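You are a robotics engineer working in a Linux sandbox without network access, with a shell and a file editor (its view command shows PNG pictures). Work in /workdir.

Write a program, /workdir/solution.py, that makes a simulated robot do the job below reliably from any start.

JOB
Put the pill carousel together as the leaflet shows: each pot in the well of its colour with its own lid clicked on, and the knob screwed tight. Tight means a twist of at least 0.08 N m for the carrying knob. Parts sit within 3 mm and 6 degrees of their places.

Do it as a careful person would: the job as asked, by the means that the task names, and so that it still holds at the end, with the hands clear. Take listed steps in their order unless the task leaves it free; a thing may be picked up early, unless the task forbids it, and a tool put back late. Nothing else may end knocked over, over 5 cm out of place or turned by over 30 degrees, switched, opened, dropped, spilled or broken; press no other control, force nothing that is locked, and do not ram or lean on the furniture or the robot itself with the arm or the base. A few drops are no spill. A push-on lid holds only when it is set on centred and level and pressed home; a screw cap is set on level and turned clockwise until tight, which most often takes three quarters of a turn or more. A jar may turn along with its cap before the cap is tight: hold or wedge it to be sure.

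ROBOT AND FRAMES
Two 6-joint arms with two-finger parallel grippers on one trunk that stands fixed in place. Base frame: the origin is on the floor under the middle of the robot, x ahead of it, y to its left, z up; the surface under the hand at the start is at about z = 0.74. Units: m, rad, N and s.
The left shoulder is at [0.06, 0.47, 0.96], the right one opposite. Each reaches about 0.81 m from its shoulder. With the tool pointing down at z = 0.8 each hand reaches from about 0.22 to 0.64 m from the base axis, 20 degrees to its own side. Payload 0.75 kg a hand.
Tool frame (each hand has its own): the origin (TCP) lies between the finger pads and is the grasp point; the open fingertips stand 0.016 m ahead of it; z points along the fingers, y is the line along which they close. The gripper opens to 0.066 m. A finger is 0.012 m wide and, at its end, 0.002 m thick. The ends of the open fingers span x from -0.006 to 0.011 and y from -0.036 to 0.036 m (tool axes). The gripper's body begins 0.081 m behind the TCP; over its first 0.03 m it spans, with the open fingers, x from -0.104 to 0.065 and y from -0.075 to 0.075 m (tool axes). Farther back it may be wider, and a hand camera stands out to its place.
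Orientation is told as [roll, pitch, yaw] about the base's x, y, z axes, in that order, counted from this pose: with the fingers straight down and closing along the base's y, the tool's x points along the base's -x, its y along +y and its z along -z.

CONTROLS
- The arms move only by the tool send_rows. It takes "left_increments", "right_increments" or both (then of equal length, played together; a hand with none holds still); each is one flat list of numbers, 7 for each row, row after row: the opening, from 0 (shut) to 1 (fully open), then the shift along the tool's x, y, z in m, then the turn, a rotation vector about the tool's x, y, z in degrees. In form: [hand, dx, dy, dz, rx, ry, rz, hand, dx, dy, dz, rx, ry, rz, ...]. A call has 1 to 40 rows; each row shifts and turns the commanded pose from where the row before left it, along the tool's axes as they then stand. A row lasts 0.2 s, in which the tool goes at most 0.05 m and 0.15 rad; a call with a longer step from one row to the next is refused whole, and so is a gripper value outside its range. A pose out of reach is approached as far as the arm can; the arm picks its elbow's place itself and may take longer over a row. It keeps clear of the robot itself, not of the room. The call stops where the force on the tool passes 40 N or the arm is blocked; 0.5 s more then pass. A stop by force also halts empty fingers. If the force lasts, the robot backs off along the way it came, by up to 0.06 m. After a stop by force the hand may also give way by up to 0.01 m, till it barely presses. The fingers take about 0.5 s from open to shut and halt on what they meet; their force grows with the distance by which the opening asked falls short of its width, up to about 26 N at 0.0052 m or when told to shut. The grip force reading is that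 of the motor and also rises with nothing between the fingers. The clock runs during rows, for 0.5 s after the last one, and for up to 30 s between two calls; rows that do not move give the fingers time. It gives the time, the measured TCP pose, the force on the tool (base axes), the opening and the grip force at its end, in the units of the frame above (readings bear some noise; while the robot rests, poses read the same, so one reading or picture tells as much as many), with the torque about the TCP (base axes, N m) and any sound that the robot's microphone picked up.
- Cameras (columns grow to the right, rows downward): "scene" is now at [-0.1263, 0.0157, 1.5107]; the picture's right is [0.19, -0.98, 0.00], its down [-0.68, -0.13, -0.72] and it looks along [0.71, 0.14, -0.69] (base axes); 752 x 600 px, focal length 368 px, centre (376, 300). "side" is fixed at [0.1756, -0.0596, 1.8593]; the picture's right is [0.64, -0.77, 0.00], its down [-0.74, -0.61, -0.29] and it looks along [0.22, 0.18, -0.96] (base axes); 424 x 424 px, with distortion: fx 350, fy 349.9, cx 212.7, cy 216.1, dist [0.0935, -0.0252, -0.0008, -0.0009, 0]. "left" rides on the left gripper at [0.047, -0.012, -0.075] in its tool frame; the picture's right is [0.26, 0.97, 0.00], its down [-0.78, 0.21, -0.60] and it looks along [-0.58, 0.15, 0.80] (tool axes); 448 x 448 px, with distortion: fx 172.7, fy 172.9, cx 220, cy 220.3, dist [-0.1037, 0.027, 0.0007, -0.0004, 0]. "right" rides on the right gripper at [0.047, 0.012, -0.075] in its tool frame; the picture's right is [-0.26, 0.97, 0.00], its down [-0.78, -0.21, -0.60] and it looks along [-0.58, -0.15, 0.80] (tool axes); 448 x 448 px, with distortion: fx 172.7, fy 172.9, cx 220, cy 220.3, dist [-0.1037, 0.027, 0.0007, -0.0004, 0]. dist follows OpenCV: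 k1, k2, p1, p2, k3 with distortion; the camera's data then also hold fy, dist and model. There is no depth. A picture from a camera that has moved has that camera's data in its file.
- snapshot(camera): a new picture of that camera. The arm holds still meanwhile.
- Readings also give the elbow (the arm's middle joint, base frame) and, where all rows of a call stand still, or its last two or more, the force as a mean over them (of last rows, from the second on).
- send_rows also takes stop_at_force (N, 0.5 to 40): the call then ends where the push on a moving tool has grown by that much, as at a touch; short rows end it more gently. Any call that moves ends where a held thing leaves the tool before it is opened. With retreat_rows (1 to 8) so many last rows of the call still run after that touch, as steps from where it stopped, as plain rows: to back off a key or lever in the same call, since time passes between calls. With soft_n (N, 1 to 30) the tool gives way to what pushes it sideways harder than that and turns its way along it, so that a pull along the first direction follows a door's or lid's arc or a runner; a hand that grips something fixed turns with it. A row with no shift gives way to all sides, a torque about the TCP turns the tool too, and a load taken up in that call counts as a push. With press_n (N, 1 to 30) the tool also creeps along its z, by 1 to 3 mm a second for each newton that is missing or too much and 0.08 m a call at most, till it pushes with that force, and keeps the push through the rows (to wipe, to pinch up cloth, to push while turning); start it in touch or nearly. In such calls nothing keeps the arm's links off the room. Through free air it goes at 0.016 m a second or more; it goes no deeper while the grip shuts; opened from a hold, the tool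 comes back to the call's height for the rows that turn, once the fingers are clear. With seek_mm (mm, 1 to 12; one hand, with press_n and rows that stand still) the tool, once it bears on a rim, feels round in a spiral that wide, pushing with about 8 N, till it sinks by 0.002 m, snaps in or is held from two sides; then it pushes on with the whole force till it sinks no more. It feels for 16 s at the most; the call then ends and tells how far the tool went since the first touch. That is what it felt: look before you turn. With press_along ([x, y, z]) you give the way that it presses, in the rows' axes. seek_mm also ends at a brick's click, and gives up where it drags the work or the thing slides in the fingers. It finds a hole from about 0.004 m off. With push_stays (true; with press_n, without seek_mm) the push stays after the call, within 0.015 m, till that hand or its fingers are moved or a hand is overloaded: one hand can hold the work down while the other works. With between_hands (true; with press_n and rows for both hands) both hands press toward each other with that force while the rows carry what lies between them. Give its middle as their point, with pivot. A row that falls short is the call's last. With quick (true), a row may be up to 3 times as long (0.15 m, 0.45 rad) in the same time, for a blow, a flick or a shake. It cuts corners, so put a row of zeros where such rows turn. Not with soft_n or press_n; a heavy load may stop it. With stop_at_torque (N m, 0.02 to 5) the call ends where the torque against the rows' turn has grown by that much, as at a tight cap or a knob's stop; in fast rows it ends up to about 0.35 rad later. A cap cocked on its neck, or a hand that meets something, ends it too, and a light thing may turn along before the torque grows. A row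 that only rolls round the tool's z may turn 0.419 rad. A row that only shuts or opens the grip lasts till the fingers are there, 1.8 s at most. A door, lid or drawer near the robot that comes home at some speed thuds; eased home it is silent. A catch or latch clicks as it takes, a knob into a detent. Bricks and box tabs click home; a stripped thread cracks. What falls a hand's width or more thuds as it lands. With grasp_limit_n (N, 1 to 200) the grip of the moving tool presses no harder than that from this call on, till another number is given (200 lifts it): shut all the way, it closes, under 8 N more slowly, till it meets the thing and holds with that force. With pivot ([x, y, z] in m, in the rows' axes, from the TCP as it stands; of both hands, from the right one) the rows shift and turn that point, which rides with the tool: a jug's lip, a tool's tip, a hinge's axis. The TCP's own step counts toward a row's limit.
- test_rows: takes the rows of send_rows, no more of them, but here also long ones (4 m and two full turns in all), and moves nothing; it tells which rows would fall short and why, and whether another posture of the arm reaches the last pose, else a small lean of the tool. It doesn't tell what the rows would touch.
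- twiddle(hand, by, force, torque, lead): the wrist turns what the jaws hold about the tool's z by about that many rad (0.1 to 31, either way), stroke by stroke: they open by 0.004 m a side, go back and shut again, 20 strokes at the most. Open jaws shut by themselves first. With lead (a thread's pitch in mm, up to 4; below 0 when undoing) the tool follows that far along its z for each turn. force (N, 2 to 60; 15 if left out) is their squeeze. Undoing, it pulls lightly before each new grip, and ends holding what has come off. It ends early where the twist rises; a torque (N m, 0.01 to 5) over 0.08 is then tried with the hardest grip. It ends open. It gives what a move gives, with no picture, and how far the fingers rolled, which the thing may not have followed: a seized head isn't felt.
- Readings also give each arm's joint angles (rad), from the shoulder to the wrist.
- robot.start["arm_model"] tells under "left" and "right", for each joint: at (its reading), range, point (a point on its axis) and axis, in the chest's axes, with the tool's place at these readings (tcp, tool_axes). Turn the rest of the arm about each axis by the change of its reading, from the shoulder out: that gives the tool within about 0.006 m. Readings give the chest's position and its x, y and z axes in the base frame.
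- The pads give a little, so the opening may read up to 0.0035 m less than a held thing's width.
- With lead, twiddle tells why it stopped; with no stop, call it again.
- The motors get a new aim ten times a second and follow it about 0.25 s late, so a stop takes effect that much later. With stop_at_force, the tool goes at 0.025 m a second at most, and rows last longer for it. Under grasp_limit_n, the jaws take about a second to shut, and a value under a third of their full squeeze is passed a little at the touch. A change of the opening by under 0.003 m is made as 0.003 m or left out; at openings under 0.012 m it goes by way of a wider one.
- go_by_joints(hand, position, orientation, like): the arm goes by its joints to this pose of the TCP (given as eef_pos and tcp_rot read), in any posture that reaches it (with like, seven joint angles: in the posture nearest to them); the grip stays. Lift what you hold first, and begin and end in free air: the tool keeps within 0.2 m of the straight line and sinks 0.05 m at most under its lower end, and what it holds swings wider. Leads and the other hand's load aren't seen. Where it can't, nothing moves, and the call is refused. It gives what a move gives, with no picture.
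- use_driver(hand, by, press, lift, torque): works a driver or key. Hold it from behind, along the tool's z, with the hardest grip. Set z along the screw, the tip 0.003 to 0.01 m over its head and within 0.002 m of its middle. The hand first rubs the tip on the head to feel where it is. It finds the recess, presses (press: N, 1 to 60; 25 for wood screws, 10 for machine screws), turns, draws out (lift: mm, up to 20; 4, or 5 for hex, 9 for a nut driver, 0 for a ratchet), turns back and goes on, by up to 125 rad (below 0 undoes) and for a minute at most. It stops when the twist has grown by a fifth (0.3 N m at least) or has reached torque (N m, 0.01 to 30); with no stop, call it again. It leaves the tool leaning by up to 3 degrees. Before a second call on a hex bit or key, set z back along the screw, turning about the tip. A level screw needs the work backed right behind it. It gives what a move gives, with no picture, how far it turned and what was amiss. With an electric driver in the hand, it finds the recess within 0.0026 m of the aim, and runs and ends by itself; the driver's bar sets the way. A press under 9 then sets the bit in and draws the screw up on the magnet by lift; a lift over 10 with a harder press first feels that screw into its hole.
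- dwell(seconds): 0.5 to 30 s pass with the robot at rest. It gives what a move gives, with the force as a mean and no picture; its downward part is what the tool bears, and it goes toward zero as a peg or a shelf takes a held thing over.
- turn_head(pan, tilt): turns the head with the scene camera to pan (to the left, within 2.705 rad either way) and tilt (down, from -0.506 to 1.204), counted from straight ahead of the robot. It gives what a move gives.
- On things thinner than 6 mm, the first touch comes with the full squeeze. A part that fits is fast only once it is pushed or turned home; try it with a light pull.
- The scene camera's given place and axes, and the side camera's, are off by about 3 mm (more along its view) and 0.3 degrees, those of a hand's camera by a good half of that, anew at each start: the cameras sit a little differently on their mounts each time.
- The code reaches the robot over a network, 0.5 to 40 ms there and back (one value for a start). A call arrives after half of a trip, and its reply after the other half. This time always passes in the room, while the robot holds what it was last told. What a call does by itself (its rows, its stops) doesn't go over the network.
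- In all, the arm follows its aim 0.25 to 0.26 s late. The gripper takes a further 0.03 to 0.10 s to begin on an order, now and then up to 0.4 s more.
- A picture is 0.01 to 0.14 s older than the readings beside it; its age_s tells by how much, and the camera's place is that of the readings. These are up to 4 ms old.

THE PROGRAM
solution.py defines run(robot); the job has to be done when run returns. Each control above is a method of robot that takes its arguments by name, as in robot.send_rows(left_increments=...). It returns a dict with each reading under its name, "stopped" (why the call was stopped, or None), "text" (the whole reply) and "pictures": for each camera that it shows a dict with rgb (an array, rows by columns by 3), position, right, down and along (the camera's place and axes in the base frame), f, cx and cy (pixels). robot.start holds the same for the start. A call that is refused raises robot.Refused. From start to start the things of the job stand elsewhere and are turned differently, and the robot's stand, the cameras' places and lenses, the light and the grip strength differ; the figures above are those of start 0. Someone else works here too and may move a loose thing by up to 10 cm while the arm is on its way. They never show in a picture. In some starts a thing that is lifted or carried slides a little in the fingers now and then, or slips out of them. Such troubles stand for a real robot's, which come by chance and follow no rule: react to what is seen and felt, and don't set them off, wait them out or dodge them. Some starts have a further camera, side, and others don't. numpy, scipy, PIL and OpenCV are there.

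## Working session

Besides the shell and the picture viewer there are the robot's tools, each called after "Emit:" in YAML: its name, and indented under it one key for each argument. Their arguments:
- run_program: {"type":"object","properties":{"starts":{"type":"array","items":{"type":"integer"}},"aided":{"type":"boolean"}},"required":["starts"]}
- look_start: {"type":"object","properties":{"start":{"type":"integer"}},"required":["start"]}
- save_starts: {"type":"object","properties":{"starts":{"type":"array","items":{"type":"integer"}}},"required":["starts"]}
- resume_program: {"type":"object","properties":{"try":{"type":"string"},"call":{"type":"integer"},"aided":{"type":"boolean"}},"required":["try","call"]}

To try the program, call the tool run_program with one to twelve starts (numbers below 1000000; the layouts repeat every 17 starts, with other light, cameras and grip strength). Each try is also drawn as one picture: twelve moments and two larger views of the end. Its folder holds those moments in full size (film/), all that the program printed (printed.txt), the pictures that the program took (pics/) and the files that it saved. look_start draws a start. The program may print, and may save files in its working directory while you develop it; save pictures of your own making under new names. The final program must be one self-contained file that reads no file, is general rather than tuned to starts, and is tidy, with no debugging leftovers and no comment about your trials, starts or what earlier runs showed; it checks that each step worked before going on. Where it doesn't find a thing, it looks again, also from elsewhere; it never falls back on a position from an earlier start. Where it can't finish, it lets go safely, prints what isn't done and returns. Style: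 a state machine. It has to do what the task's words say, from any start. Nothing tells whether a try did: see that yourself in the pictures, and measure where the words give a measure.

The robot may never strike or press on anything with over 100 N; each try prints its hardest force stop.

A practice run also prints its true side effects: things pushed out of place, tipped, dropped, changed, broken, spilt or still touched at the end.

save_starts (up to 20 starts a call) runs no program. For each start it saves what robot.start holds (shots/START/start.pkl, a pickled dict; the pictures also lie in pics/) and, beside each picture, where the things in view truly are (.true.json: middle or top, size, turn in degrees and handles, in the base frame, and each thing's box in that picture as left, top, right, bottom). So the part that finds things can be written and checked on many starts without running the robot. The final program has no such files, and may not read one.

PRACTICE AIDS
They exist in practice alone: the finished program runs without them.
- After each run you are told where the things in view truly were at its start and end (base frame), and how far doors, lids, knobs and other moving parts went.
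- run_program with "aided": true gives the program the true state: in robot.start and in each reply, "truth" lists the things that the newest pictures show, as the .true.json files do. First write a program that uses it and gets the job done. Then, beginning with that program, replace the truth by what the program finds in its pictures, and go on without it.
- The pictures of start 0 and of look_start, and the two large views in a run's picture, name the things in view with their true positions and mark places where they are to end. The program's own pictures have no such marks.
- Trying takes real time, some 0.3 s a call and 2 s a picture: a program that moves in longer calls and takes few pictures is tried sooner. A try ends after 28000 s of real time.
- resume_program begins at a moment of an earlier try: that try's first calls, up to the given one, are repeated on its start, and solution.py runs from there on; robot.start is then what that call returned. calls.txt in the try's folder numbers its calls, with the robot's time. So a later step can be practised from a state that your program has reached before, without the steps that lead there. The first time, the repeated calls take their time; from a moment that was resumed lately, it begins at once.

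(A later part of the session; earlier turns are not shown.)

Emit:
run_program:
  starts: [0,1,2,3,4,5,6,7,8,10,12,13]
  aided: true

```text
start 0: the program ran to its end; ended at 1001 s after 584 calls; force stops 0; side effects: none; picture: runs/015_start0/film.png
truly, at the start (base frame, m): carousel foot middle [0.572, 0.169, 0.806], turned -93.0 degrees; glide ring middle [0.313, 0.178, 0.744], turned -175.0 degrees; carousel turntable middle [0.529, 0.464, 0.754], turned 25.0 degrees; red pill pot middle [0.611, 0.034, 0.757], turned -143.0 degrees; orange pill pot middle [0.636, -0.197, 0.757], turned 158.0 degrees; yellow pill pot middle [0.548, -0.336, 0.757], turned 40.0 degrees; green pill pot middle [0.467, -0.173, 0.757], turned 159.0 degrees; blue pill pot middle [0.55, -0.103, 0.757], turned -104.0 degrees; purple pill pot middle [0.504, -0.267, 0.757], turned 89.0 degrees; pink pill pot middle [0.388, -0.155, 0.757], turned -149.0 degrees; long column middle [0.419, 0.118, 0.76], turned -154.0 degrees; dose dish middle [0.301, 0.355, 0.747], turned 174.0 degrees; short column middle [0.362, 0.442, 0.746], turned -116.0 degrees; red pot lid middle [0.296, -0.177, 0.746], turned -99.0 degrees; orange pot lid middle [0.431, 0.206, 0.746], turned 116.0 degrees; yellow pot lid middle [0.471, -0.072, 0.746], turned -162.0 degrees
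truly, at the end (base frame, m): carousel foot middle [0.416, 0.105, 0.805], turned -112.0 degrees; glide ring middle [0.416, 0.105, 0.76], turned -169.0 degrees; carousel turntable middle [0.416, 0.105, 0.778], turned -175.0 degrees; red pill pot middle [0.411, 0.172, 0.786], turned 133.0 degrees; orange pill pot middle [0.464, 0.151, 0.786], turned -2.0 degrees; yellow pill pot middle [0.482, 0.096, 0.786], turned -170.0 degrees; green pill pot middle [0.45, 0.048, 0.786], turned -109.0 degrees; blue pill pot middle [0.392, 0.043, 0.786], turned -68.0 degrees; purple pill pot middle [0.353, 0.086, 0.786], turned 90.0 degrees; pink pill pot middle [0.36, 0.143, 0.786], turned 136.0 degrees; long column middle [0.416, 0.105, 0.812], turned -158.0 degrees; dose dish middle [0.416, 0.105, 0.839], turned 150.0 degrees; red pot lid middle [0.411, 0.172, 0.801], turned 97.0 degrees; orange pot lid middle [0.464, 0.151, 0.801], turned 22.0 degrees; yellow pot lid middle [0.482, 0.096, 0.801], turned -38.0 degrees; green pot lid middle [0.45, 0.048, 0.801], turned 50.0 degrees
Setback: the left arm: out of reach
The carousel is put together.

start 1: the program ran to its end; ended at 824 s after 487 calls; force stops 0; side effects: none; picture: runs/015_start1/film.png
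truly, at the start (base frame, m): carousel foot middle [0.531, 0.031, 0.806], turned 19.0 degrees; glide ring middle [0.319, 0.056, 0.744], turned 123.0 degrees; carousel turntable middle [0.518, 0.302, 0.754], turned 19.0 degrees; red pill pot middle [0.55, -0.172, 0.757], turned -87.0 degrees; orange pill pot middle [0.622, -0.188, 0.757], turned 5.0 degrees; yellow pill pot middle [0.333, -0.421, 0.757], turned 102.0 degrees; green pill pot middle [0.343, -0.06, 0.757], turned 58.0 degrees; blue pill pot middle [0.652, -0.332, 0.757], turned -30.0 degrees; purple pill pot middle [0.573, -0.373, 0.757], turned -67.0 degrees; pink pill pot middle [0.489, -0.239, 0.757], turned 47.0 degrees; long column middle [0.344, 0.145, 0.76], turned -91.0 degrees; dose dish middle [0.298, 0.228, 0.747], turned -86.0 degrees; short column middle [0.331, 0.411, 0.746], turned -78.0 degrees; red pot lid middle [0.309, -0.283, 0.746], turned -82.0 degrees; orange pot lid middle [0.411, -0.272, 0.746], turned -65.0 degrees; yellow pot lid middle [0.325, -0.161, 0.746], turned 67.0 degrees
truly, at the end (base frame, m): carousel foot middle [0.452, 0.102, 0.805], turned -142.0 degrees; glide ring middle [0.452, 0.101, 0.76], turned -20.0 degrees; carousel turntable middle [0.452, 0.102, 0.778], turned 40.0 degrees; red pill pot middle [0.495, 0.051, 0.786], turned 16.0 degrees; orange pill pot middle [0.438, 0.037, 0.786], turned 82.0 degrees; yellow pill pot middle [0.393, 0.072, 0.786], turned 155.0 degrees; green pill pot middle [0.391, 0.129, 0.786], turned 96.0 degrees; blue pill pot middle [0.436, 0.166, 0.786], turned -115.0 degrees; purple pill pot middle [0.493, 0.154, 0.786], turned 156.0 degrees; pink pill pot middle [0.518, 0.102, 0.786], turned -157.0 degrees; long column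 middle [0.451, 0.101, 0.812], turned 106.0 degrees; dose dish middle [0.451, 0.101, 0.839], turned 115.0 degrees; short column middle [0.451, 0.101, 0.852], turned 84.0 degrees; red pot lid middle [0.495, 0.051, 0.801], turned -24.0 degrees; orange pot lid middle [0.438, 0.037, 0.801], turned -51.0 degrees; yellow pot lid middle [0.393, 0.072, 0.801], turned 76.0 degrees
The carousel is put together.

start 2: the program ran to its end; ended at 870 s after 481 calls; force stops 0; side effects: none; picture: runs/015_start2/film.png
truly, at the start (base frame, m): carousel foot middle [0.512, -0.037, 0.806], turned 180.0 degrees; glide ring middle [0.42, 0.099, 0.744], turned 5.0 degrees; carousel turntable middle [0.532, 0.261, 0.754], turned -91.0 degrees; red pill pot middle [0.491, -0.222, 0.757], turned -14.0 degrees; orange pill pot middle [0.664, -0.186, 0.757], turned 102.0 degrees; yellow pill pot middle [0.661, -0.397, 0.757], turned -132.0 degrees; green pill pot middle [0.455, -0.512, 0.757], turned -145.0 degrees; blue pill pot middle [0.611, -0.464, 0.757], turned 88.0 degrees; purple pill pot middle [0.357, -0.431, 0.757], turned 145.0 degrees; pink pill pot middle [0.56, -0.165, 0.757], turned 17.0 degrees; long column middle [0.548, 0.081, 0.76], turned 151.0 degrees; dose dish middle [0.343, 0.239, 0.747], turned -108.0 degrees; short column middle [0.467, 0.415, 0.746], turned 80.0 degrees; red pot lid middle [0.31, -0.251, 0.746], turned -67.0 degrees; orange pot lid middle [0.644, -0.285, 0.746], turned 27.0 degrees; yellow pot lid middle [0.381, -0.097, 0.746], turned 5.0 degrees
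truly, at the end (base frame, m): carousel foot middle [0.407, 0.07, 0.805], turned -179.0 degrees; glide ring middle [0.406, 0.07, 0.76], turned -6.0 degrees; carousel turntable middle [0.407, 0.07, 0.778], turned -159.0 degrees; red pill pot middle [0.383, 0.131, 0.786], turned -110.0 degrees; orange pill pot middle [0.44, 0.127, 0.786], turned -22.0 degrees; yellow pill pot middle [0.473, 0.08, 0.786], turned 45.0 degrees; green pill pot middle [0.456, 0.025, 0.786], turned 0.0 degrees; blue pill pot middle [0.402, 0.002, 0.786], turned 169.0 degrees; purple pill pot middle [0.352, 0.032, 0.786], turned -149.0 degrees; pink pill pot middle [0.344, 0.09, 0.786], turned -37.0 degrees; long column middle [0.407, 0.07, 0.812], turned 97.0 degrees; dose dish middle [0.407, 0.07, 0.839], turned -127.0 degrees; short column middle [0.407, 0.07, 0.852], turned 29.0 degrees; red pot lid middle [0.383, 0.131, 0.801], turned 156.0 degrees; orange pot lid middle [0.44, 0.127, 0.801], turned -98.0 degrees; yellow pot lid middle [0.473, 0.08, 0.801], turned 118.0 degrees
Setback: the right arm: out of reach
The carousel is put together.

start 3: the program ran to its end; ended at 897 s after 513 calls; force stops 1, the hardest at 40 N; side effects: none; picture: runs/015_start3/film.png
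truly, at the start (base frame, m): carousel foot middle [0.491, -0.096, 0.806], turned -91.0 degrees; glide ring middle [0.36, 0.035, 0.744], turned 176.0 degrees; carousel turntable middle [0.543, 0.2, 0.754], turned 113.0 degrees; red pill pot middle [0.631, -0.09, 0.757], turned -173.0 degrees; orange pill pot middle [0.443, -0.361, 0.757], turned 173.0 degrees; yellow pill pot middle [0.402, -0.29, 0.757], turned -83.0 degrees; green pill pot middle [0.523, -0.403, 0.757], turned 100.0 degrees; blue pill pot middle [0.521, -0.22, 0.757], turned 17.0 degrees; purple pill pot middle [0.599, -0.228, 0.757], turned -98.0 degrees; pink pill pot middle [0.482, -0.541, 0.757], turned -94.0 degrees; long column middle [0.362, -0.093, 0.76], turned -67.0 degrees; dose dish middle [0.368, 0.123, 0.747], turned -90.0 degrees; short column middle [0.279, 0.34, 0.746], turned 12.0 degrees; red pot lid middle [0.371, -0.544, 0.746], turned -172.0 degrees; orange pot lid middle [0.404, -0.438, 0.746], turned -172.0 degrees; yellow pot lid middle [0.289, -0.188, 0.746], turned 104.0 degrees
truly, at the end (base frame, m): carousel foot middle [0.372, 0.049, 0.805], turned -93.0 degrees; glide ring middle [0.372, 0.049, 0.76], turned 174.0 degrees; carousel turntable middle [0.372, 0.049, 0.778], turned 179.0 degrees; red pill pot middle [0.372, 0.117, 0.786], turned 63.0 degrees; orange pill pot middle [0.423, 0.09, 0.786], turned -6.0 degrees; yellow pill pot middle [0.436, 0.034, 0.786], turned 90.0 degrees; blue pill pot middle [0.342, -0.01, 0.786], turned 55.0 degrees; purple pill pot middle [0.306, 0.035, 0.786], turned -119.0 degrees; pink pill pot middle [0.32, 0.091, 0.786], turned -124.0 degrees; long column middle [0.371, 0.049, 0.812], turned -77.0 degrees; dose dish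 middle [0.371, 0.049, 0.839], turned -119.0 degrees; short column middle [0.371, 0.049, 0.852], turned -35.0 degrees; red pot lid middle [0.372, 0.117, 0.801], turned 132.0 degrees; orange pot lid middle [0.423, 0.09, 0.801], turned -4.0 degrees; yellow pot lid middle [0.436, 0.034, 0.801], turned -173.0 degrees; green pot lid middle [0.4, -0.011, 0.801], turned -52.0 degrees
Setback: the right arm: stopped in row 14 (right hand): the held thing left the tool; the commanded pose is now the measured one
Setback: the dish is not where it was
Setback: the left arm: stopped in row 1 (left hand): the force on the tool passed its limit at 40 N (the readings are from after the stop); the commanded pose is now the measured one
The carousel is put together.

start 4: the program ran to its end; ended at 871 s after 528 calls; force stops 0; side effects: none; picture: runs/015_start4/film.png
truly, at the start (base frame, m): carousel foot middle [0.436, 0.04, 0.806], turned -97.0 degrees; glide ring middle [0.575, -0.016, 0.744], turned -162.0 degrees; carousel turntable middle [0.494, 0.267, 0.754], turned -177.0 degrees; red pill pot middle [0.492, -0.22, 0.757], turned -5.0 degrees; orange pill pot middle [0.443, -0.13, 0.757], turned 34.0 degrees; yellow pill pot middle [0.651, -0.251, 0.757], turned -89.0 degrees; green pill pot middle [0.365, -0.524, 0.757], turned 67.0 degrees; blue pill pot middle [0.541, -0.344, 0.757], turned -102.0 degrees; purple pill pot middle [0.373, -0.228, 0.757], turned -93.0 degrees; pink pill pot middle [0.543, -0.101, 0.757], turned 86.0 degrees; long column middle [0.231, 0.078, 0.76], turned -40.0 degrees; dose dish middle [0.259, 0.195, 0.747], turned -21.0 degrees; short column middle [0.322, 0.303, 0.746], turned 108.0 degrees; red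 pot lid middle [0.268, -0.362, 0.746], turned 33.0 degrees; orange pot lid middle [0.363, -0.152, 0.746], turned 80.0 degrees; yellow pot lid middle [0.423, -0.317, 0.746], turned -166.0 degrees
truly, at the end (base frame, m): carousel foot middle [0.407, 0.117, 0.805], turned -144.0 degrees; glide ring middle [0.406, 0.118, 0.76], turned -153.0 degrees; carousel turntable middle [0.406, 0.117, 0.778], turned 153.0 degrees; red pill pot middle [0.437, 0.176, 0.786], turned -153.0 degrees; orange pill pot middle [0.471, 0.13, 0.786], turned -178.0 degrees; yellow pill pot middle [0.457, 0.074, 0.786], turned 32.0 degrees; green pill pot middle [0.405, 0.05, 0.786], turned 176.0 degrees; blue pill pot middle [0.354, 0.077, 0.786], turned -83.0 degrees; purple pill pot middle [0.342, 0.134, 0.786], turned -166.0 degrees; pink pill pot middle [0.379, 0.178, 0.786], turned -19.0 degrees; long column middle [0.406, 0.117, 0.812], turned -130.0 degrees; dose dish middle [0.406, 0.117, 0.839], turned -80.0 degrees; short column middle [0.406, 0.117, 0.852], turned 46.0 degrees; red pot lid middle [0.437, 0.176, 0.801], turned -175.0 degrees; orange pot lid middle [0.471, 0.13, 0.801], turned -174.0 degrees; yellow pot lid middle [0.457, 0.074, 0.801], turned -19.0 degrees
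Setback: the foot is not where it was
Setback: the foot is not where it was
Setback: the foot is not where it was
Setback: the long column is not where it was
The carousel is put together.

start 5: the program ran to its end; ended at 630 s after 415 calls; force stops 0; side effects: none; picture: runs/015_start5/film.png
truly, at the start (base frame, m): carousel foot middle [0.483, 0.183, 0.806], turned -97.0 degrees; glide ring middle [0.35, 0.296, 0.744], turned -87.0 degrees; carousel turntable middle [0.556, 0.421, 0.754], turned -64.0 degrees; red pill pot middle [0.699, -0.105, 0.757], turned 23.0 degrees; orange pill pot middle [0.523, 0.034, 0.757], turned -94.0 degrees; yellow pill pot middle [0.598, -0.163, 0.757], turned -60.0 degrees; green pill pot middle [0.495, -0.236, 0.757], turned -13.0 degrees; blue pill pot middle [0.681, -0.245, 0.757], turned -64.0 degrees; purple pill pot middle [0.523, -0.044, 0.757], turned 94.0 degrees; pink pill pot middle [0.645, 0.184, 0.757], turned 75.0 degrees; long column middle [0.352, 0.072, 0.76], turned -94.0 degrees; dose dish middle [0.352, 0.376, 0.747], turned -5.0 degrees; short column middle [0.284, 0.369, 0.746], turned -9.0 degrees; red pot lid middle [0.34, -0.152, 0.746], turned -94.0 degrees; orange pot lid middle [0.589, -0.064, 0.746], turned 9.0 degrees; yellow pot lid middle [0.453, -0.152, 0.746], turned -33.0 degrees
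truly, at the end (base frame, m): carousel foot middle [0.41, 0.129, 0.806], turned -107.0 degrees; glide ring middle [0.41, 0.129, 0.76], turned -87.0 degrees; carousel turntable middle [0.41, 0.13, 0.778], turned -66.0 degrees; red pill pot middle [0.699, -0.105, 0.757], turned 23.0 degrees; orange pill pot middle [0.351, 0.16, 0.786], turned -79.0 degrees; yellow pill pot middle [0.397, 0.196, 0.786], turned -165.0 degrees; green pill pot middle [0.455, 0.181, 0.786], turned -173.0 degrees; blue pill pot middle [0.275, 0.047, 0.757], turned 14.0 degrees; purple pill pot middle [0.274, -0.022, 0.757], turned 134.0 degrees; pink pill pot middle [0.645, 0.184, 0.757], turned 75.0 degrees; long column middle [0.423, 0.335, 0.76], turned -53.0 degrees; dose dish middle [0.352, 0.376, 0.747], turned -5.0 degrees; short column middle [0.284, 0.369, 0.746], turned -9.0 degrees; red pot lid middle [0.34, -0.152, 0.746], turned -94.0 degrees; orange pot lid middle [0.384, -0.022, 0.746], turned 69.0 degrees; yellow pot lid middle [0.513, -0.121, 0.746], turned -35.0 degrees
Setback: the foot is not where it was
Setback: the foot is not where it was
Setback: the blue pot is not where it was
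Not done: red pot, pink pot, purple pot, blue pot, green lid, yellow lid, orange lid, red lid, pink lid, purple lid, blue lid, long column, dish, short column, knob

start 6: the program ran to its end; ended at 743 s after 444 calls; force stops 0; side effects: none; picture: runs/015_start6/film.png
truly, at the start (base frame, m): carousel foot middle [0.507, 0.134, 0.806], turned 89.0 degrees; glide ring middle [0.345, 0.146, 0.744], turned -81.0 degrees; carousel turntable middle [0.505, 0.364, 0.754], turned 11.0 degrees; red pill pot middle [0.563, -0.014, 0.757], turned 155.0 degrees; orange pill pot middle [0.635, -0.132, 0.757], turned 170.0 degrees; yellow pill pot middle [0.533, -0.252, 0.757], turned 51.0 degrees; green pill pot middle [0.617, -0.27, 0.757], turned 40.0 degrees; blue pill pot middle [0.455, -0.427, 0.757], turned -105.0 degrees; purple pill pot middle [0.311, -0.185, 0.757], turned 123.0 degrees; pink pill pot middle [0.563, -0.177, 0.757], turned -16.0 degrees; long column middle [0.328, 0.058, 0.76], turned -18.0 degrees; dose dish middle [0.305, 0.253, 0.747], turned -126.0 degrees; short column middle [0.299, 0.375, 0.746], turned 100.0 degrees; red pot lid middle [0.621, -0.411, 0.746], turned -21.0 degrees; orange pot lid middle [0.328, -0.294, 0.746], turned -177.0 degrees; yellow pot lid middle [0.397, -0.002, 0.746], turned -116.0 degrees
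truly, at the end (base frame, m): carousel foot middle [0.459, 0.118, 0.806], turned 85.0 degrees; glide ring middle [0.459, 0.118, 0.76], turned -79.0 degrees; carousel turntable middle [0.459, 0.117, 0.778], turned -18.0 degrees; red pill pot middle [0.358, -0.002, 0.757], turned 165.0 degrees; orange pill pot middle [0.397, 0.099, 0.793], turned 135.0 degrees; yellow pill pot middle [0.402, 0.151, 0.786], turned -14.0 degrees; green pill pot middle [0.45, 0.183, 0.786], turned -54.0 degrees; blue pill pot middle [0.506, 0.165, 0.786], turned 82.0 degrees; purple pill pot middle [0.526, 0.111, 0.786], turned -145.0 degrees; pink pill pot middle [0.496, 0.061, 0.786], turned 72.0 degrees; long column middle [0.328, 0.058, 0.76], turned -18.0 degrees; dose dish middle [0.305, 0.253, 0.747], turned -126.0 degrees; short column middle [0.299, 0.375, 0.746], turned 100.0 degrees; red pot lid middle [0.358, -0.002, 0.772], turned 13.0 degrees; orange pot lid middle [0.396, 0.092, 0.806], turned 164.0 degrees; yellow pot lid middle [0.402, 0.151, 0.801], turned 146.0 degrees
Setback: the ring did not go in
Setback: the ring did not go in
Setback: the red lid did not click on
Setback: the red lid did not go in
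Setback: the red lid did not click on
Setback: the foot has moved
Setback: the red lid is not where it was
Setback: the red lid has moved
Setback: the red lid has moved
Not done: red lid, pink lid, purple lid, blue lid, long column, dish, short column, knob

start 7: the program ran to its end; ended at 838 s after 498 calls; force stops 0; side effects: none; picture: runs/015_start7/film.png
truly, at the start (base frame, m): carousel foot middle [0.44, 0.035, 0.806], turned -179.0 degrees; glide ring middle [0.471, 0.204, 0.744], turned -146.0 degrees; carousel turntable middle [0.433, 0.373, 0.754], turned -1.0 degrees; red pill pot middle [0.597, -0.011, 0.757], turned -84.0 degrees; orange pill pot middle [0.471, -0.104, 0.757], turned -57.0 degrees; yellow pill pot middle [0.393, -0.492, 0.757], turned 3.0 degrees; green pill pot middle [0.398, -0.231, 0.757], turned 101.0 degrees; blue pill pot middle [0.42, -0.397, 0.757], turned -175.0 degrees; purple pill pot middle [0.415, -0.328, 0.757], turned -92.0 degrees; pink pill pot middle [0.569, -0.085, 0.757], turned -54.0 degrees; long column middle [0.302, -0.071, 0.76], turned 148.0 degrees; dose dish middle [0.576, 0.163, 0.747], turned 62.0 degrees; short column middle [0.295, 0.345, 0.746], turned -162.0 degrees; red pot lid middle [0.262, -0.297, 0.746], turned 180.0 degrees; orange pot lid middle [0.386, -0.114, 0.746], turned -100.0 degrees; yellow pot lid middle [0.26, 0.162, 0.746], turned 12.0 degrees
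truly, at the end (base frame, m): carousel foot middle [0.441, 0.052, 0.805], turned 170.0 degrees; glide ring middle [0.441, 0.052, 0.76], turned 178.0 degrees; carousel turntable middle [0.441, 0.051, 0.778], turned -176.0 degrees; red pill pot middle [0.436, 0.117, 0.786], turned 154.0 degrees; orange pill pot middle [0.489, 0.097, 0.786], turned 115.0 degrees; yellow pill pot middle [0.506, 0.041, 0.786], turned 144.0 degrees; green pill pot middle [0.474, -0.006, 0.786], turned 148.0 degrees; blue pill pot middle [0.416, -0.01, 0.786], turned -95.0 degrees; purple pill pot middle [0.377, 0.033, 0.786], turned -144.0 degrees; pink pill pot middle [0.386, 0.089, 0.786], turned -126.0 degrees; long column middle [0.44, 0.052, 0.812], turned 156.0 degrees; dose dish middle [0.44, 0.051, 0.839], turned 43.0 degrees; short column middle [0.44, 0.051, 0.852], turned 157.0 degrees; red pot lid middle [0.436, 0.117, 0.801], turned -1.0 degrees; orange pot lid middle [0.489, 0.097, 0.801], turned 66.0 degrees; yellow pot lid middle [0.506, 0.041, 0.801], turned -62.0 degrees
Setback: the green pot is not where it was
The carousel is put together.

start 8: the program ran to its end; ended at 926 s after 519 calls; force stops 0; side effects: none; picture: runs/015_start8/film.png
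truly, at the start (base frame, m): carousel foot middle [0.54, -0.03, 0.806], turned -90.0 degrees; glide ring middle [0.398, 0.124, 0.744], turned -26.0 degrees; carousel turntable middle [0.563, 0.319, 0.754], turned 23.0 degrees; red pill pot middle [0.547, 0.137, 0.757], turned 161.0 degrees; orange pill pot middle [0.435, -0.526, 0.757], turned -175.0 degrees; yellow pill pot middle [0.595, -0.343, 0.757], turned -95.0 degrees; green pill pot middle [0.513, -0.35, 0.757], turned -77.0 degrees; blue pill pot middle [0.661, -0.094, 0.757], turned 96.0 degrees; purple pill pot middle [0.712, -0.354, 0.757], turned 22.0 degrees; pink pill pot middle [0.679, -0.275, 0.757], turned 113.0 degrees; long column middle [0.408, 0.002, 0.76], turned -109.0 degrees; dose dish middle [0.362, 0.211, 0.747], turned 176.0 degrees; short column middle [0.404, 0.34, 0.746], turned -12.0 degrees; red pot lid middle [0.723, -0.434, 0.746], turned -136.0 degrees; orange pot lid middle [0.471, -0.453, 0.746], turned -177.0 degrees; yellow pot lid middle [0.391, -0.247, 0.746], turned -86.0 degrees
truly, at the end (base frame, m): carousel foot middle [0.423, 0.079, 0.805], turned -84.0 degrees; glide ring middle [0.422, 0.08, 0.76], turned -29.0 degrees; carousel turntable middle [0.423, 0.079, 0.778], turned -169.0 degrees; red pill pot middle [0.41, 0.144, 0.786], turned 66.0 degrees; orange pill pot middle [0.466, 0.13, 0.786], turned 53.0 degrees; yellow pill pot middle [0.489, 0.078, 0.786], turned 72.0 degrees; green pill pot middle [0.463, 0.027, 0.786], turned 37.0 degrees; blue pill pot middle [0.406, 0.015, 0.786], turned 172.0 degrees; purple pill pot middle [0.362, 0.053, 0.786], turned 27.0 degrees; pink pill pot middle [0.364, 0.11, 0.786], turned 68.0 degrees; long column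 middle [0.422, 0.079, 0.812], turned -109.0 degrees; dose dish middle [0.422, 0.079, 0.839], turned 166.0 degrees; short column middle [0.422, 0.079, 0.852], turned -47.0 degrees; red pot lid middle [0.41, 0.144, 0.801], turned 141.0 degrees; orange pot lid middle [0.466, 0.13, 0.801], turned 17.0 degrees; yellow pot lid middle [0.489, 0.078, 0.801], turned 21.0 degrees
Setback: the pink pot is not where it was
The carousel is put together.

start 10: the program ran to its end; ended at 913 s after 516 calls; force stops 0; side effects: none; picture: runs/015_start10/film.png
truly, at the start (base frame, m): carousel foot middle [0.477, 0.137, 0.806], turned 178.0 degrees; glide ring middle [0.294, 0.105, 0.744], turned 11.0 degrees; carousel turntable middle [0.436, 0.376, 0.754], turned -4.0 degrees; red pill pot middle [0.507, -0.01, 0.757], turned 90.0 degrees; orange pill pot middle [0.46, -0.347, 0.757], turned 42.0 degrees; yellow pill pot middle [0.361, -0.268, 0.757], turned 168.0 degrees; green pill pot middle [0.355, -0.343, 0.757], turned -95.0 degrees; blue pill pot middle [0.554, -0.107, 0.757], turned -179.0 degrees; purple pill pot middle [0.62, -0.346, 0.757], turned -115.0 degrees; pink pill pot middle [0.443, -0.155, 0.757], turned -122.0 degrees; long column middle [0.292, 0.231, 0.76], turned 4.0 degrees; dose dish middle [0.28, 0.371, 0.747], turned -108.0 degrees; short column middle [0.365, 0.143, 0.746], turned 1.0 degrees; red pot lid middle [0.249, -0.431, 0.746], turned -111.0 degrees; orange pot lid middle [0.561, -0.253, 0.746], turned -137.0 degrees; yellow pot lid middle [0.256, -0.067, 0.746], turned -56.0 degrees
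truly, at the end (base frame, m): carousel foot middle [0.414, 0.102, 0.805], turned 162.0 degrees; carousel turntable middle [0.414, 0.102, 0.778], turned -177.0 degrees; red pill pot middle [0.41, 0.168, 0.786], turned 50.0 degrees; orange pill pot middle [0.464, 0.146, 0.786], turned -106.0 degrees; yellow pill pot middle [0.48, 0.091, 0.786], turned -82.0 degrees; green pill pot middle [0.445, 0.044, 0.786], turned 33.0 degrees; blue pill pot middle [0.389, 0.041, 0.786], turned -150.0 degrees; purple pill pot middle [0.35, 0.084, 0.786], turned -109.0 degrees; pink pill pot middle [0.36, 0.141, 0.786], turned 163.0 degrees; long column middle [0.414, 0.102, 0.812], turned -5.0 degrees; dose dish middle [0.413, 0.102, 0.839], turned -138.0 degrees; short column middle [0.414, 0.102, 0.852], turned -74.0 degrees; red pot lid middle [0.41, 0.168, 0.801], turned 60.0 degrees; orange pot lid middle [0.464, 0.146, 0.801], turned 55.0 degrees; yellow pot lid middle [0.48, 0.091, 0.801], turned -8.0 degrees; green pot lid middle [0.445, 0.044, 0.801], turned -104.0 degrees
Setback: the green pot is not where it was
Setback: the right arm: out of reach
Setback: the right arm: out of reach
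The carousel is put together.

start 12: the program ran to its end; ended at 862 s after 481 calls; force stops 0; side effects: none; picture: runs/015_start12/film.png
truly, at the start (base frame, m): carousel foot middle [0.524, -0.028, 0.806], turned -177.0 degrees; glide ring middle [0.328, 0.083, 0.744], turned -61.0 degrees; carousel turntable middle [0.492, 0.176, 0.754], turned -3.0 degrees; red pill pot middle [0.353, -0.067, 0.757], turned -24.0 degrees; orange pill pot middle [0.389, -0.329, 0.757], turned 34.0 degrees; yellow pill pot middle [0.726, -0.333, 0.757], turned -180.0 degrees; green pill pot middle [0.409, -0.51, 0.757], turned 157.0 degrees; blue pill pot middle [0.566, -0.378, 0.757], turned 180.0 degrees; purple pill pot middle [0.401, -0.188, 0.757], turned -169.0 degrees; pink pill pot middle [0.556, -0.3, 0.757], turned -100.0 degrees; long column middle [0.347, 0.287, 0.76], turned -75.0 degrees; dose dish middle [0.527, 0.399, 0.747], turned 116.0 degrees; short column middle [0.294, 0.312, 0.746], turned 1.0 degrees; red pot lid middle [0.484, -0.214, 0.746], turned 38.0 degrees; orange pot lid middle [0.308, -0.354, 0.746], turned 154.0 degrees; yellow pot lid middle [0.295, -0.269, 0.746], turned 13.0 degrees
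truly, at the end (base frame, m): carousel foot middle [0.352, 0.002, 0.805], turned 179.0 degrees; glide ring middle [0.352, 0.002, 0.76], turned -68.0 degrees; carousel turntable middle [0.352, 0.003, 0.778], turned -179.0 degrees; red pill pot middle [0.352, 0.07, 0.786], turned -179.0 degrees; orange pill pot middle [0.403, 0.045, 0.786], turned -128.0 degrees; yellow pill pot middle [0.417, -0.011, 0.786], turned -24.0 degrees; green pill pot middle [0.381, -0.056, 0.786], turned -79.0 degrees; blue pill pot middle [0.324, -0.057, 0.786], turned -127.0 degrees; purple pill pot middle [0.288, -0.012, 0.786], turned 161.0 degrees; pink pill pot middle [0.3, 0.044, 0.786], turned -148.0 degrees; long column middle [0.352, 0.003, 0.812], turned -115.0 degrees; dose dish middle [0.352, 0.003, 0.839], turned 52.0 degrees; short column middle [0.352, 0.002, 0.852], turned -32.0 degrees; red pot lid middle [0.352, 0.07, 0.801], turned -103.0 degrees; orange pot lid middle [0.403, 0.045, 0.801], turned -46.0 degrees; yellow pot lid middle [0.417, -0.011, 0.801], turned 102.0 degrees
Setback: the red pot is not where it was
The carousel is put together.

start 13: the program ran to its end; ended at 191 s after 105 calls; force stops 0; side effects: none; picture: runs/015_start13/film.png
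truly, at the start (base frame, m): carousel foot middle [0.572, 0.074, 0.806], turned -92.0 degrees; glide ring middle [0.397, 0.021, 0.744], turned 32.0 degrees; carousel turntable middle [0.51, 0.411, 0.754], turned -64.0 degrees; red pill pot middle [0.599, 0.232, 0.757], turned -149.0 degrees; orange pill pot middle [0.475, 0.204, 0.757], turned -14.0 degrees; yellow pill pot middle [0.665, -0.189, 0.757], turned 162.0 degrees; green pill pot middle [0.525, -0.264, 0.757], turned -70.0 degrees; blue pill pot middle [0.651, -0.305, 0.757], turned 67.0 degrees; purple pill pot middle [0.495, -0.338, 0.757], turned -110.0 degrees; pink pill pot middle [0.65, -0.072, 0.757], turned 116.0 degrees; long column middle [0.537, 0.24, 0.76], turned 169.0 degrees; dose dish middle [0.4, 0.219, 0.747], turned -84.0 degrees; short column middle [0.283, 0.486, 0.746], turned -10.0 degrees; red pot lid middle [0.462, -0.451, 0.746], turned -169.0 degrees; orange pot lid middle [0.293, -0.05, 0.746], turned -47.0 degrees; yellow pot lid middle [0.391, -0.069, 0.746], turned 50.0 degrees
truly, at the end (base frame, m): carousel foot middle [0.514, 0.01, 0.806], turned -99.0 degrees; glide ring middle [0.281, 0.16, 0.744], turned -30.0 degrees; carousel turntable middle [0.51, 0.411, 0.754], turned -64.0 degrees; red pill pot middle [0.599, 0.232, 0.757], turned -149.0 degrees; orange pill pot middle [0.475, 0.204, 0.757], turned -14.0 degrees; yellow pill pot middle [0.665, -0.189, 0.757], turned 162.0 degrees; green pill pot middle [0.525, -0.264, 0.757], turned -70.0 degrees; blue pill pot middle [0.651, -0.305, 0.757], turned 67.0 degrees; purple pill pot middle [0.495, -0.338, 0.757], turned -110.0 degrees; pink pill pot middle [0.65, -0.072, 0.757], turned 116.0 degrees; long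 column middle [0.537, 0.24, 0.76], turned 169.0 degrees; dose dish middle [0.4, 0.219, 0.747], turned -84.0 degrees; short column middle [0.283, 0.486, 0.746], turned -10.0 degrees; red pot lid middle [0.462, -0.451, 0.746], turned -169.0 degrees; orange pot lid middle [0.293, -0.05, 0.746], turned -47.0 degrees; yellow pot lid middle [0.391, -0.069, 0.746], turned 50.0 degrees
Setback: the foot is not where it was
Setback: the foot is not where it was
Setback: the foot is not where it was
Setback: the foot is not where it was
Setback: the foot is not where it was
Setback: the foot is not where it was
Setback: the foot is not where it was
Not done: ring, turntable, green pot, yellow pot, orange pot, red pot, pink pot, purple pot, blue pot, green lid, yellow lid, orange lid, red lid, pink lid, purple lid, blue lid, long column, dish, short column, knob
```

```bash
cd /workdir && cp -r src src_015
for s in 0 1 2 3 4 5 6 7 8 10 12 13; do echo "== $s: $(grep -c SLID runs/015_start$s/dev.txt) slid, $(grep -c sought runs/015_start$s/dev.txt) sought, $(grep -c '\] down' runs/015_start$s/dev.txt) downs; $(grep 'tight' runs/015_start$s/dev.txt | cut -c1-60) $(grep -c '=== regrip' runs/015_start$s/dev.txt) regrips; pressed: $(grep pressed runs/015_start$s/dev.txt | awk '{printf "%s/%s ",$3,$4}')"; done; sed -n '/=== drag_foot/,$p' runs/015_start13/dev.txt | cut -c1-130 | head -14
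```

```text
== 0: 1 slid, 0 sought, 20 downs; [993.3] tight 0.34 [  0.     0.   119.08] 7 regrips; pressed: 14/1 14/1 14/1 14/1 14/0 20/1 14/1 14/1 
== 1: 0 slid, 0 sought, 20 downs; [809.7] tight 0.27 [  0.     0.   118.47] 7 regrips; pressed: 14/1 14/1 14/1 14/1 14/1 14/1 14/1 
== 2: 2 slid, 1 sought, 20 downs; [861.6] tight 0.31 [  0.     0.   120.05] 7 regrips; pressed: 14/1 14/1 14/1 14/1 14/1 14/1 14/0 20/0 27/1 
== 3: 3 slid, 1 sought, 20 downs; [888.0] tight 0.33 [  0.     0.   119.57] 7 regrips; pressed: 14/1 14/1 14/1 14/1 14/1 14/1 14/1 
== 4: 0 slid, 2 sought, 20 downs; [863.0] tight 0.55 [  0.    0.  118.6] 7 regrips; pressed: 14/1 14/1 14/1 14/1 14/1 14/1 14/1 
== 5: 0 slid, 0 sought, 5 downs;  0 regrips; pressed: 
== 6: 0 slid, 4 sought, 17 downs;  0 regrips; pressed: 14/1 14/1 14/1 14/0 20/0 27/0 14/0 20/0 27/0 
== 7: 4 slid, 1 sought, 20 downs; [829.6] tight 0.4 [  0.     0.   119.71] 7 regrips; pressed: 14/1 14/1 14/1 14/1 14/1 14/1 14/1 
== 8: 4 slid, 0 sought, 20 downs; [917.4] tight 0.4 [  0.     0.   120.17] 7 regrips; pressed: 14/1 14/1 14/1 14/1 14/1 14/1 14/1 
== 10: 0 slid, 1 sought, 20 downs; [904.9] tight 0.38 [  0.     0.   119.12] 7 regrips; pressed: 14/1 14/1 14/1 14/1 14/1 14/1 14/1 
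== 12: 0 slid, 1 sought, 20 downs; [852.1] tight 0.34 [  0.     0.   118.83] 7 regrips; pressed: 14/1 14/1 14/1 14/1 14/1 14/1 14/1 
== 13: 0 slid, 0 sought, 0 downs;  0 regrips; pressed: 
[92.2] === drag_foot ring
[97.7] locate foot q 1.00 [ 0.61  0.03 -0.59 -1.17  1.25 -0.  ] z 0.7394
[103.4] grasp miss [ 0.63 -0.82  2.5  -1.35 -5.38  0.43]
[114.4] locate foot q 0.98 [-0.4   0.48 -0.93  0.33  1.08 -0.  ] z 0.7391
[114.4] === plan ring
[114.4] STATE 52 ring
[114.4] === pick ring
[114.4] stance left lean 0.3 cost 0.4
[119.4] locate ring q 0.97 [-0.49  0.04  0.87  0.02 -0.88  0.  ] z 0.7409
[123.8] grasp miss [ 0.59  0.04 -0.35  0.95  0.12 -3.28]
[126.5] in hand ring q 0.97 [ 0.57 -0.51  0.1 ] slid q 0.99 [ 0.55 -0.49  0.13  0.64  0.71 -1.65] T[0.616, 0.303, 0.762]/0/26.0
[126.5] === fit ring
[131.5] in hand ring q 0.90 [-0.  0. -0.] slid q 0.87 [ 0.49 -0.46 -0.5   1.67  1.65  0.98] T[0.445, 0.077, 0.89]/0/23.0
[131.5] locate foot q 0.04 [ 22.39 -38.74   0.29  -0.02  -0.03  -0.  ] z 0.7394
```

```bash
cd /workdir && for s in 0 2 10; do echo "== $s"; grep -B5 -A3 "!! Setback" runs/015_start$s/dev.txt | cut -c1-200 | grep -v "STATE\|===" ; done; grep -h "out of reach" runs/015_start{0,2,10}/dev.txt | grep ">>" | cut -c1-420
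```

```text
== 0
[622.7] locate foot q 0.83 [ 2.06  0.92 -0.14 -2.12 -0.11  4.64] z 0.7407
[628.1] grasp miss [-0.95  0.11 -0.81  1.51 -1.99  0.07]
[632.7]    >> send_rows None ["left hand out of reach, approached as far as the arm can: row 13 (row 13: the arm can't take that pose from this posture; short by 0.008 m and 0.087 rad)"]
[633.5] !! Setback the left arm: out of reach
[644.5] carousel from the head 0.9 [   -3.12    -1.17    -0.       0.       0.   -1099.77]
== 2
[286.4] locate foot q 0.79 [-0.92  2.79  0.96  1.27 -0.18  2.63] z 0.7400
[288.2] hover [ 0.41 -0.44  3.04]
[289.8] down [ 1.05 -1.25 -7.97] [-6.5 -7.5  6.4]
[291.5]    >> send_rows None ["right hand out of reach, approached as far as the arm can: row 5 (row 5: the arm can't take that pose from this posture; short by 0.01 m and 0.122 rad)"]
[292.4] !! Setback the right arm: out of reach
[302.1] carousel from the head 0.8632478632478633 [  -0.62   -2.33   -0.     -0.      0.   -197.28]
== 10
[192.7] stance right lean 0.2 cost 0.5
[203.3] locate green pot q 0.00 [0. 0. 0. 0. 0. 0.] z 0.7400
[203.3] !! Setback the green pot is not where it was
[210.8] carousel from the head 0.8381294964028777 [-1.31 -1.07  0.    0.   -0.   -1.72]
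--
[504.0] stance right lean 0.6 cost 4.4
[511.2] locate red lid q 0.98 [ 1.    1.25 -1.39 -2.03 -0.17 -0.  ] z 0.7386
[512.3]    >> send_rows None ["right hand out of reach, approached as far as the arm can: row 2 (row 2: the arm would meet the robot's body; short by 0.005 m and 0.0 rad)"]
[513.0] !! Setback the right arm: out of reach
[522.9] carousel from the head 0.8664259927797834 [-2.33 -0.01  0.    0.   -0.   10.7 ]
--
[522.9] stance right lean 0.6 cost 4.8
[530.0] locate red lid q 0.93 [ 1.51  1.3  -1.31 -1.11 -0.54  0.  ] z 0.7387
[532.5]    >> send_rows None ["right hand out of reach, approached as far as the arm can: row 1 (row 1: the arm would meet the robot's body; short by 0.003 m and 0.0 rad)"]
[533.3] !! Setback the right arm: out of reach
[543.1] carousel from the head 0.8411552346570397 [-0.01 -0.02  0.    0.   -0.    1.08]
[632.7]    >> send_rows None ["left hand out of reach, approached as far as the arm can: row 13 (row 13: the arm can't take that pose from this posture; short by 0.008 m and 0.087 rad)"]
[291.5]    >> send_rows None ["right hand out of reach, approached as far as the arm can: row 5 (row 5: the arm can't take that pose from this posture; short by 0.01 m and 0.122 rad)"]
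[512.3]    >> send_rows None ["right hand out of reach, approached as far as the arm can: row 2 (row 2: the arm would meet the robot's body; short by 0.005 m and 0.0 rad)"]
[532.5]    >> send_rows None ["right hand out of reach, approached as far as the arm can: row 1 (row 1: the arm would meet the robot's body; short by 0.003 m and 0.0 rad)"]
```

```bash
cd /workdir && for s in 3; do echo "== $s"; grep -B6 -A7 "!! Setback" runs/015_start$s/dev.txt | cut -c1-165 | grep -v "STATE\|stops so far: 1, the hardest at 40 N'\]$" ; done; for s in 0 2 3 7 8; do echo "== $s"; grep -B1 SLID runs/015_start$s/dev.txt | grep "in hand" | sed -E 's/ +/ /g' | cut -c1-150; done
```

```text
== 3
[426.1] stance right lean 0.5 cost 1.8
[432.1] locate orange lid q 1.00 [ 4.53  1.42 -1.55 -0.53  0.95 -0.  ] z 0.7385
[433.9] grasp miss [-1.46  0.78 -1.06  4.53  4.12 -0.2 ]
[436.5] in hand orange lid q 0.99 [-0.04 -0.13  0.89] slid q 1.00 [ 0.05 -0.06  0.81  2.34 -3.91  0.44] T[0.405, -0.439, 0.766]/0/-173.0
[436.5] === fit orange lid
[440.5]    >> send_rows stopped in row 14 (right hand): the held thing left the tool; the commanded pose is now the measured one ['stopped in row 14 (right hand): th
[441.2] !! Setback the right arm: stopped in row 14 (right hand): the held thing left the tool; the commanded pose is now the measured one
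[441.2] === recover orange lid
[443.9] === survey orange lid
[450.4] carousel from the head 0.8993055555555556 [-2.92 -0.28 -0.   -0.   -0.    7.78]
[450.4] === plan orange lid
[450.4] === pick orange lid
[450.4] stance right lean 0.4 cost 1.8
--
[624.9] seated long column q 0.00 [0. 0. 0. 0. 0. 0.] T[0.387, 0.039, 0.812]/0/-60.0 T[0.388, 0.04, 0.778]/0/-164.0
[624.9] === plan long column
[624.9] === pick dish
[624.9] stance left lean 0.2 cost 0.2
[636.4] locate dish q 0.06 [-13.7    2.06   0.03  -0.01   0.    -0.  ] z 0.7400
[636.4] !! Setback the dish is not where it was
[636.4] === recover dish
[638.9] === survey dish
[644.6] carousel from the head 0.8532423208191127 [-0.76  0.13 -0.   -0.   -0.    1.47]
[644.6] === plan dish
[644.6] === pick dish
[644.6] stance left lean 0.1 cost 0.3
--
[667.5] === pick short column
[667.5] stance left lean 0.1 cost 0.4
[672.3] locate short column q 0.97 [-3.22 -2.3  -3.3   0.59  0.37 -0.  ] z 0.7367
[676.8] grasp miss [-0.85  0.7  -1.19  1.82  1.2   3.03]
[677.6]    >> send_rows stopped in row 1 (left hand): the force on the tool passed its limit at 40 N (the readings are from after the stop); the commanded pose is no
[678.4] !! Setback the left arm: stopped in row 1 (left hand): the force on the tool passed its limit at 40 N (the readings are from after the stop); the commanded p
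[678.4] === recover short column
[681.0] === survey short column
[685.9] carousel from the head 0.9133858267716536 [-0.56  0.57 -0.   -0.   -0.   -3.38]
== 0
[338.1] in hand red pot q 0.73 [ 3.34 -1.83 -0.1 ] slid q 0.96 [ 0.79 -0.51 1.37 57.05 73.34 12.05] T[0.61, 0.034, 0.774]/0/-143.0
== 2
[279.6] in hand orange pot q 0.55 [ 2.31 -0.66 -1.32] slid q 0.88 [ -0.64 -0.13 -0.31 0.1 121.8 -21.82] T[0.663, -0.184, 0.774]/0/102.0
[535.0] in hand red lid q 0.12 [ 0. -0. -0.] slid q 0.77 [ 0.04 -0.45 -3.51 -59.4 11.92 13.05] T[0.403, -0.012, 0.839]/4/-54.0
== 3
[274.4] in hand red pot q 0.74 [ 2.26 1.08 -0.97] slid q 1.00 [ 0.19 0.16 0.46 -55.28 84.48 -44.18] T[0.632, -0.09, 0.777]/0/-173.0
[494.8] in hand red lid q 0.39 [-0. -0. -0.] slid q 0.74 [ 0.09 0.26 -1.04 -20.1 4.4 8.27] T[0.372, -0.027, 0.843]/1/-55.0
[528.1] in hand pink lid q 0.11 [ 0. -0. -0.] slid q 0.72 [-0.02 0.04 -5.18 -8.58 1.67 -1.04] 
== 7
[178.8] in hand green pot q 0.59 [-0. 0. -0.] slid q 0.79 [ 0.59 0.61 -2.55 2.29 -2.25 -1.77] T[0.389, -0.013, 0.825]/2/70.0
[251.7] in hand red pot q 0.69 [ 2.09 1.19 -0.52] slid q 0.94 [ -0.14 -0.13 0.81 -60.2 67.99 0.28] T[0.598, -0.011, 0.779]/1/-84.0
[624.3] in hand long column q 0.27 [-0. -0. -0.] slid q 0.90 [-0.06 -0.08 -3.96 4.4 3.85 -3.77] T[0.441, 0.038, 0.903]/0/166.0
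[698.6] in hand knob q 1.00 [ 0.98 -3.45 1.48] slid q 1.00 [ 0.62 -3.2 1.96 10. 1.53 -41.74] 
== 8
[282.6] in hand orange pot q 0.28 [-0. 0. 0.] slid q 0.75 [ 0.13 1.13 -5.46 40.4 -12.47 -2.53] T[0.409, 0.012, 0.825]/1/-109.0
[401.2] in hand purple pot q 0.76 [ 2.73 0.4 -2.49] slid q 0.89 [ -1.08 -0.36 -0. -21.71 120.18 -52.84] T[0.714, -0.353, 0.776]/0/22.0
[423.6] in hand blue pot q 0.69 [ 1.87 -0.04 -0.67] slid q 0.96 [ -1.47 -1.25 1.11 -46.84 74.61 -42.68] T[0.66, -0.095, 0.774]/0/97.0
[622.9] in hand purple lid q 0.17 [ 0. -0. -0.] slid q 0.76 [ 0.07 -0.36 -3.04 -58.22 12.35 -1.52] 
```

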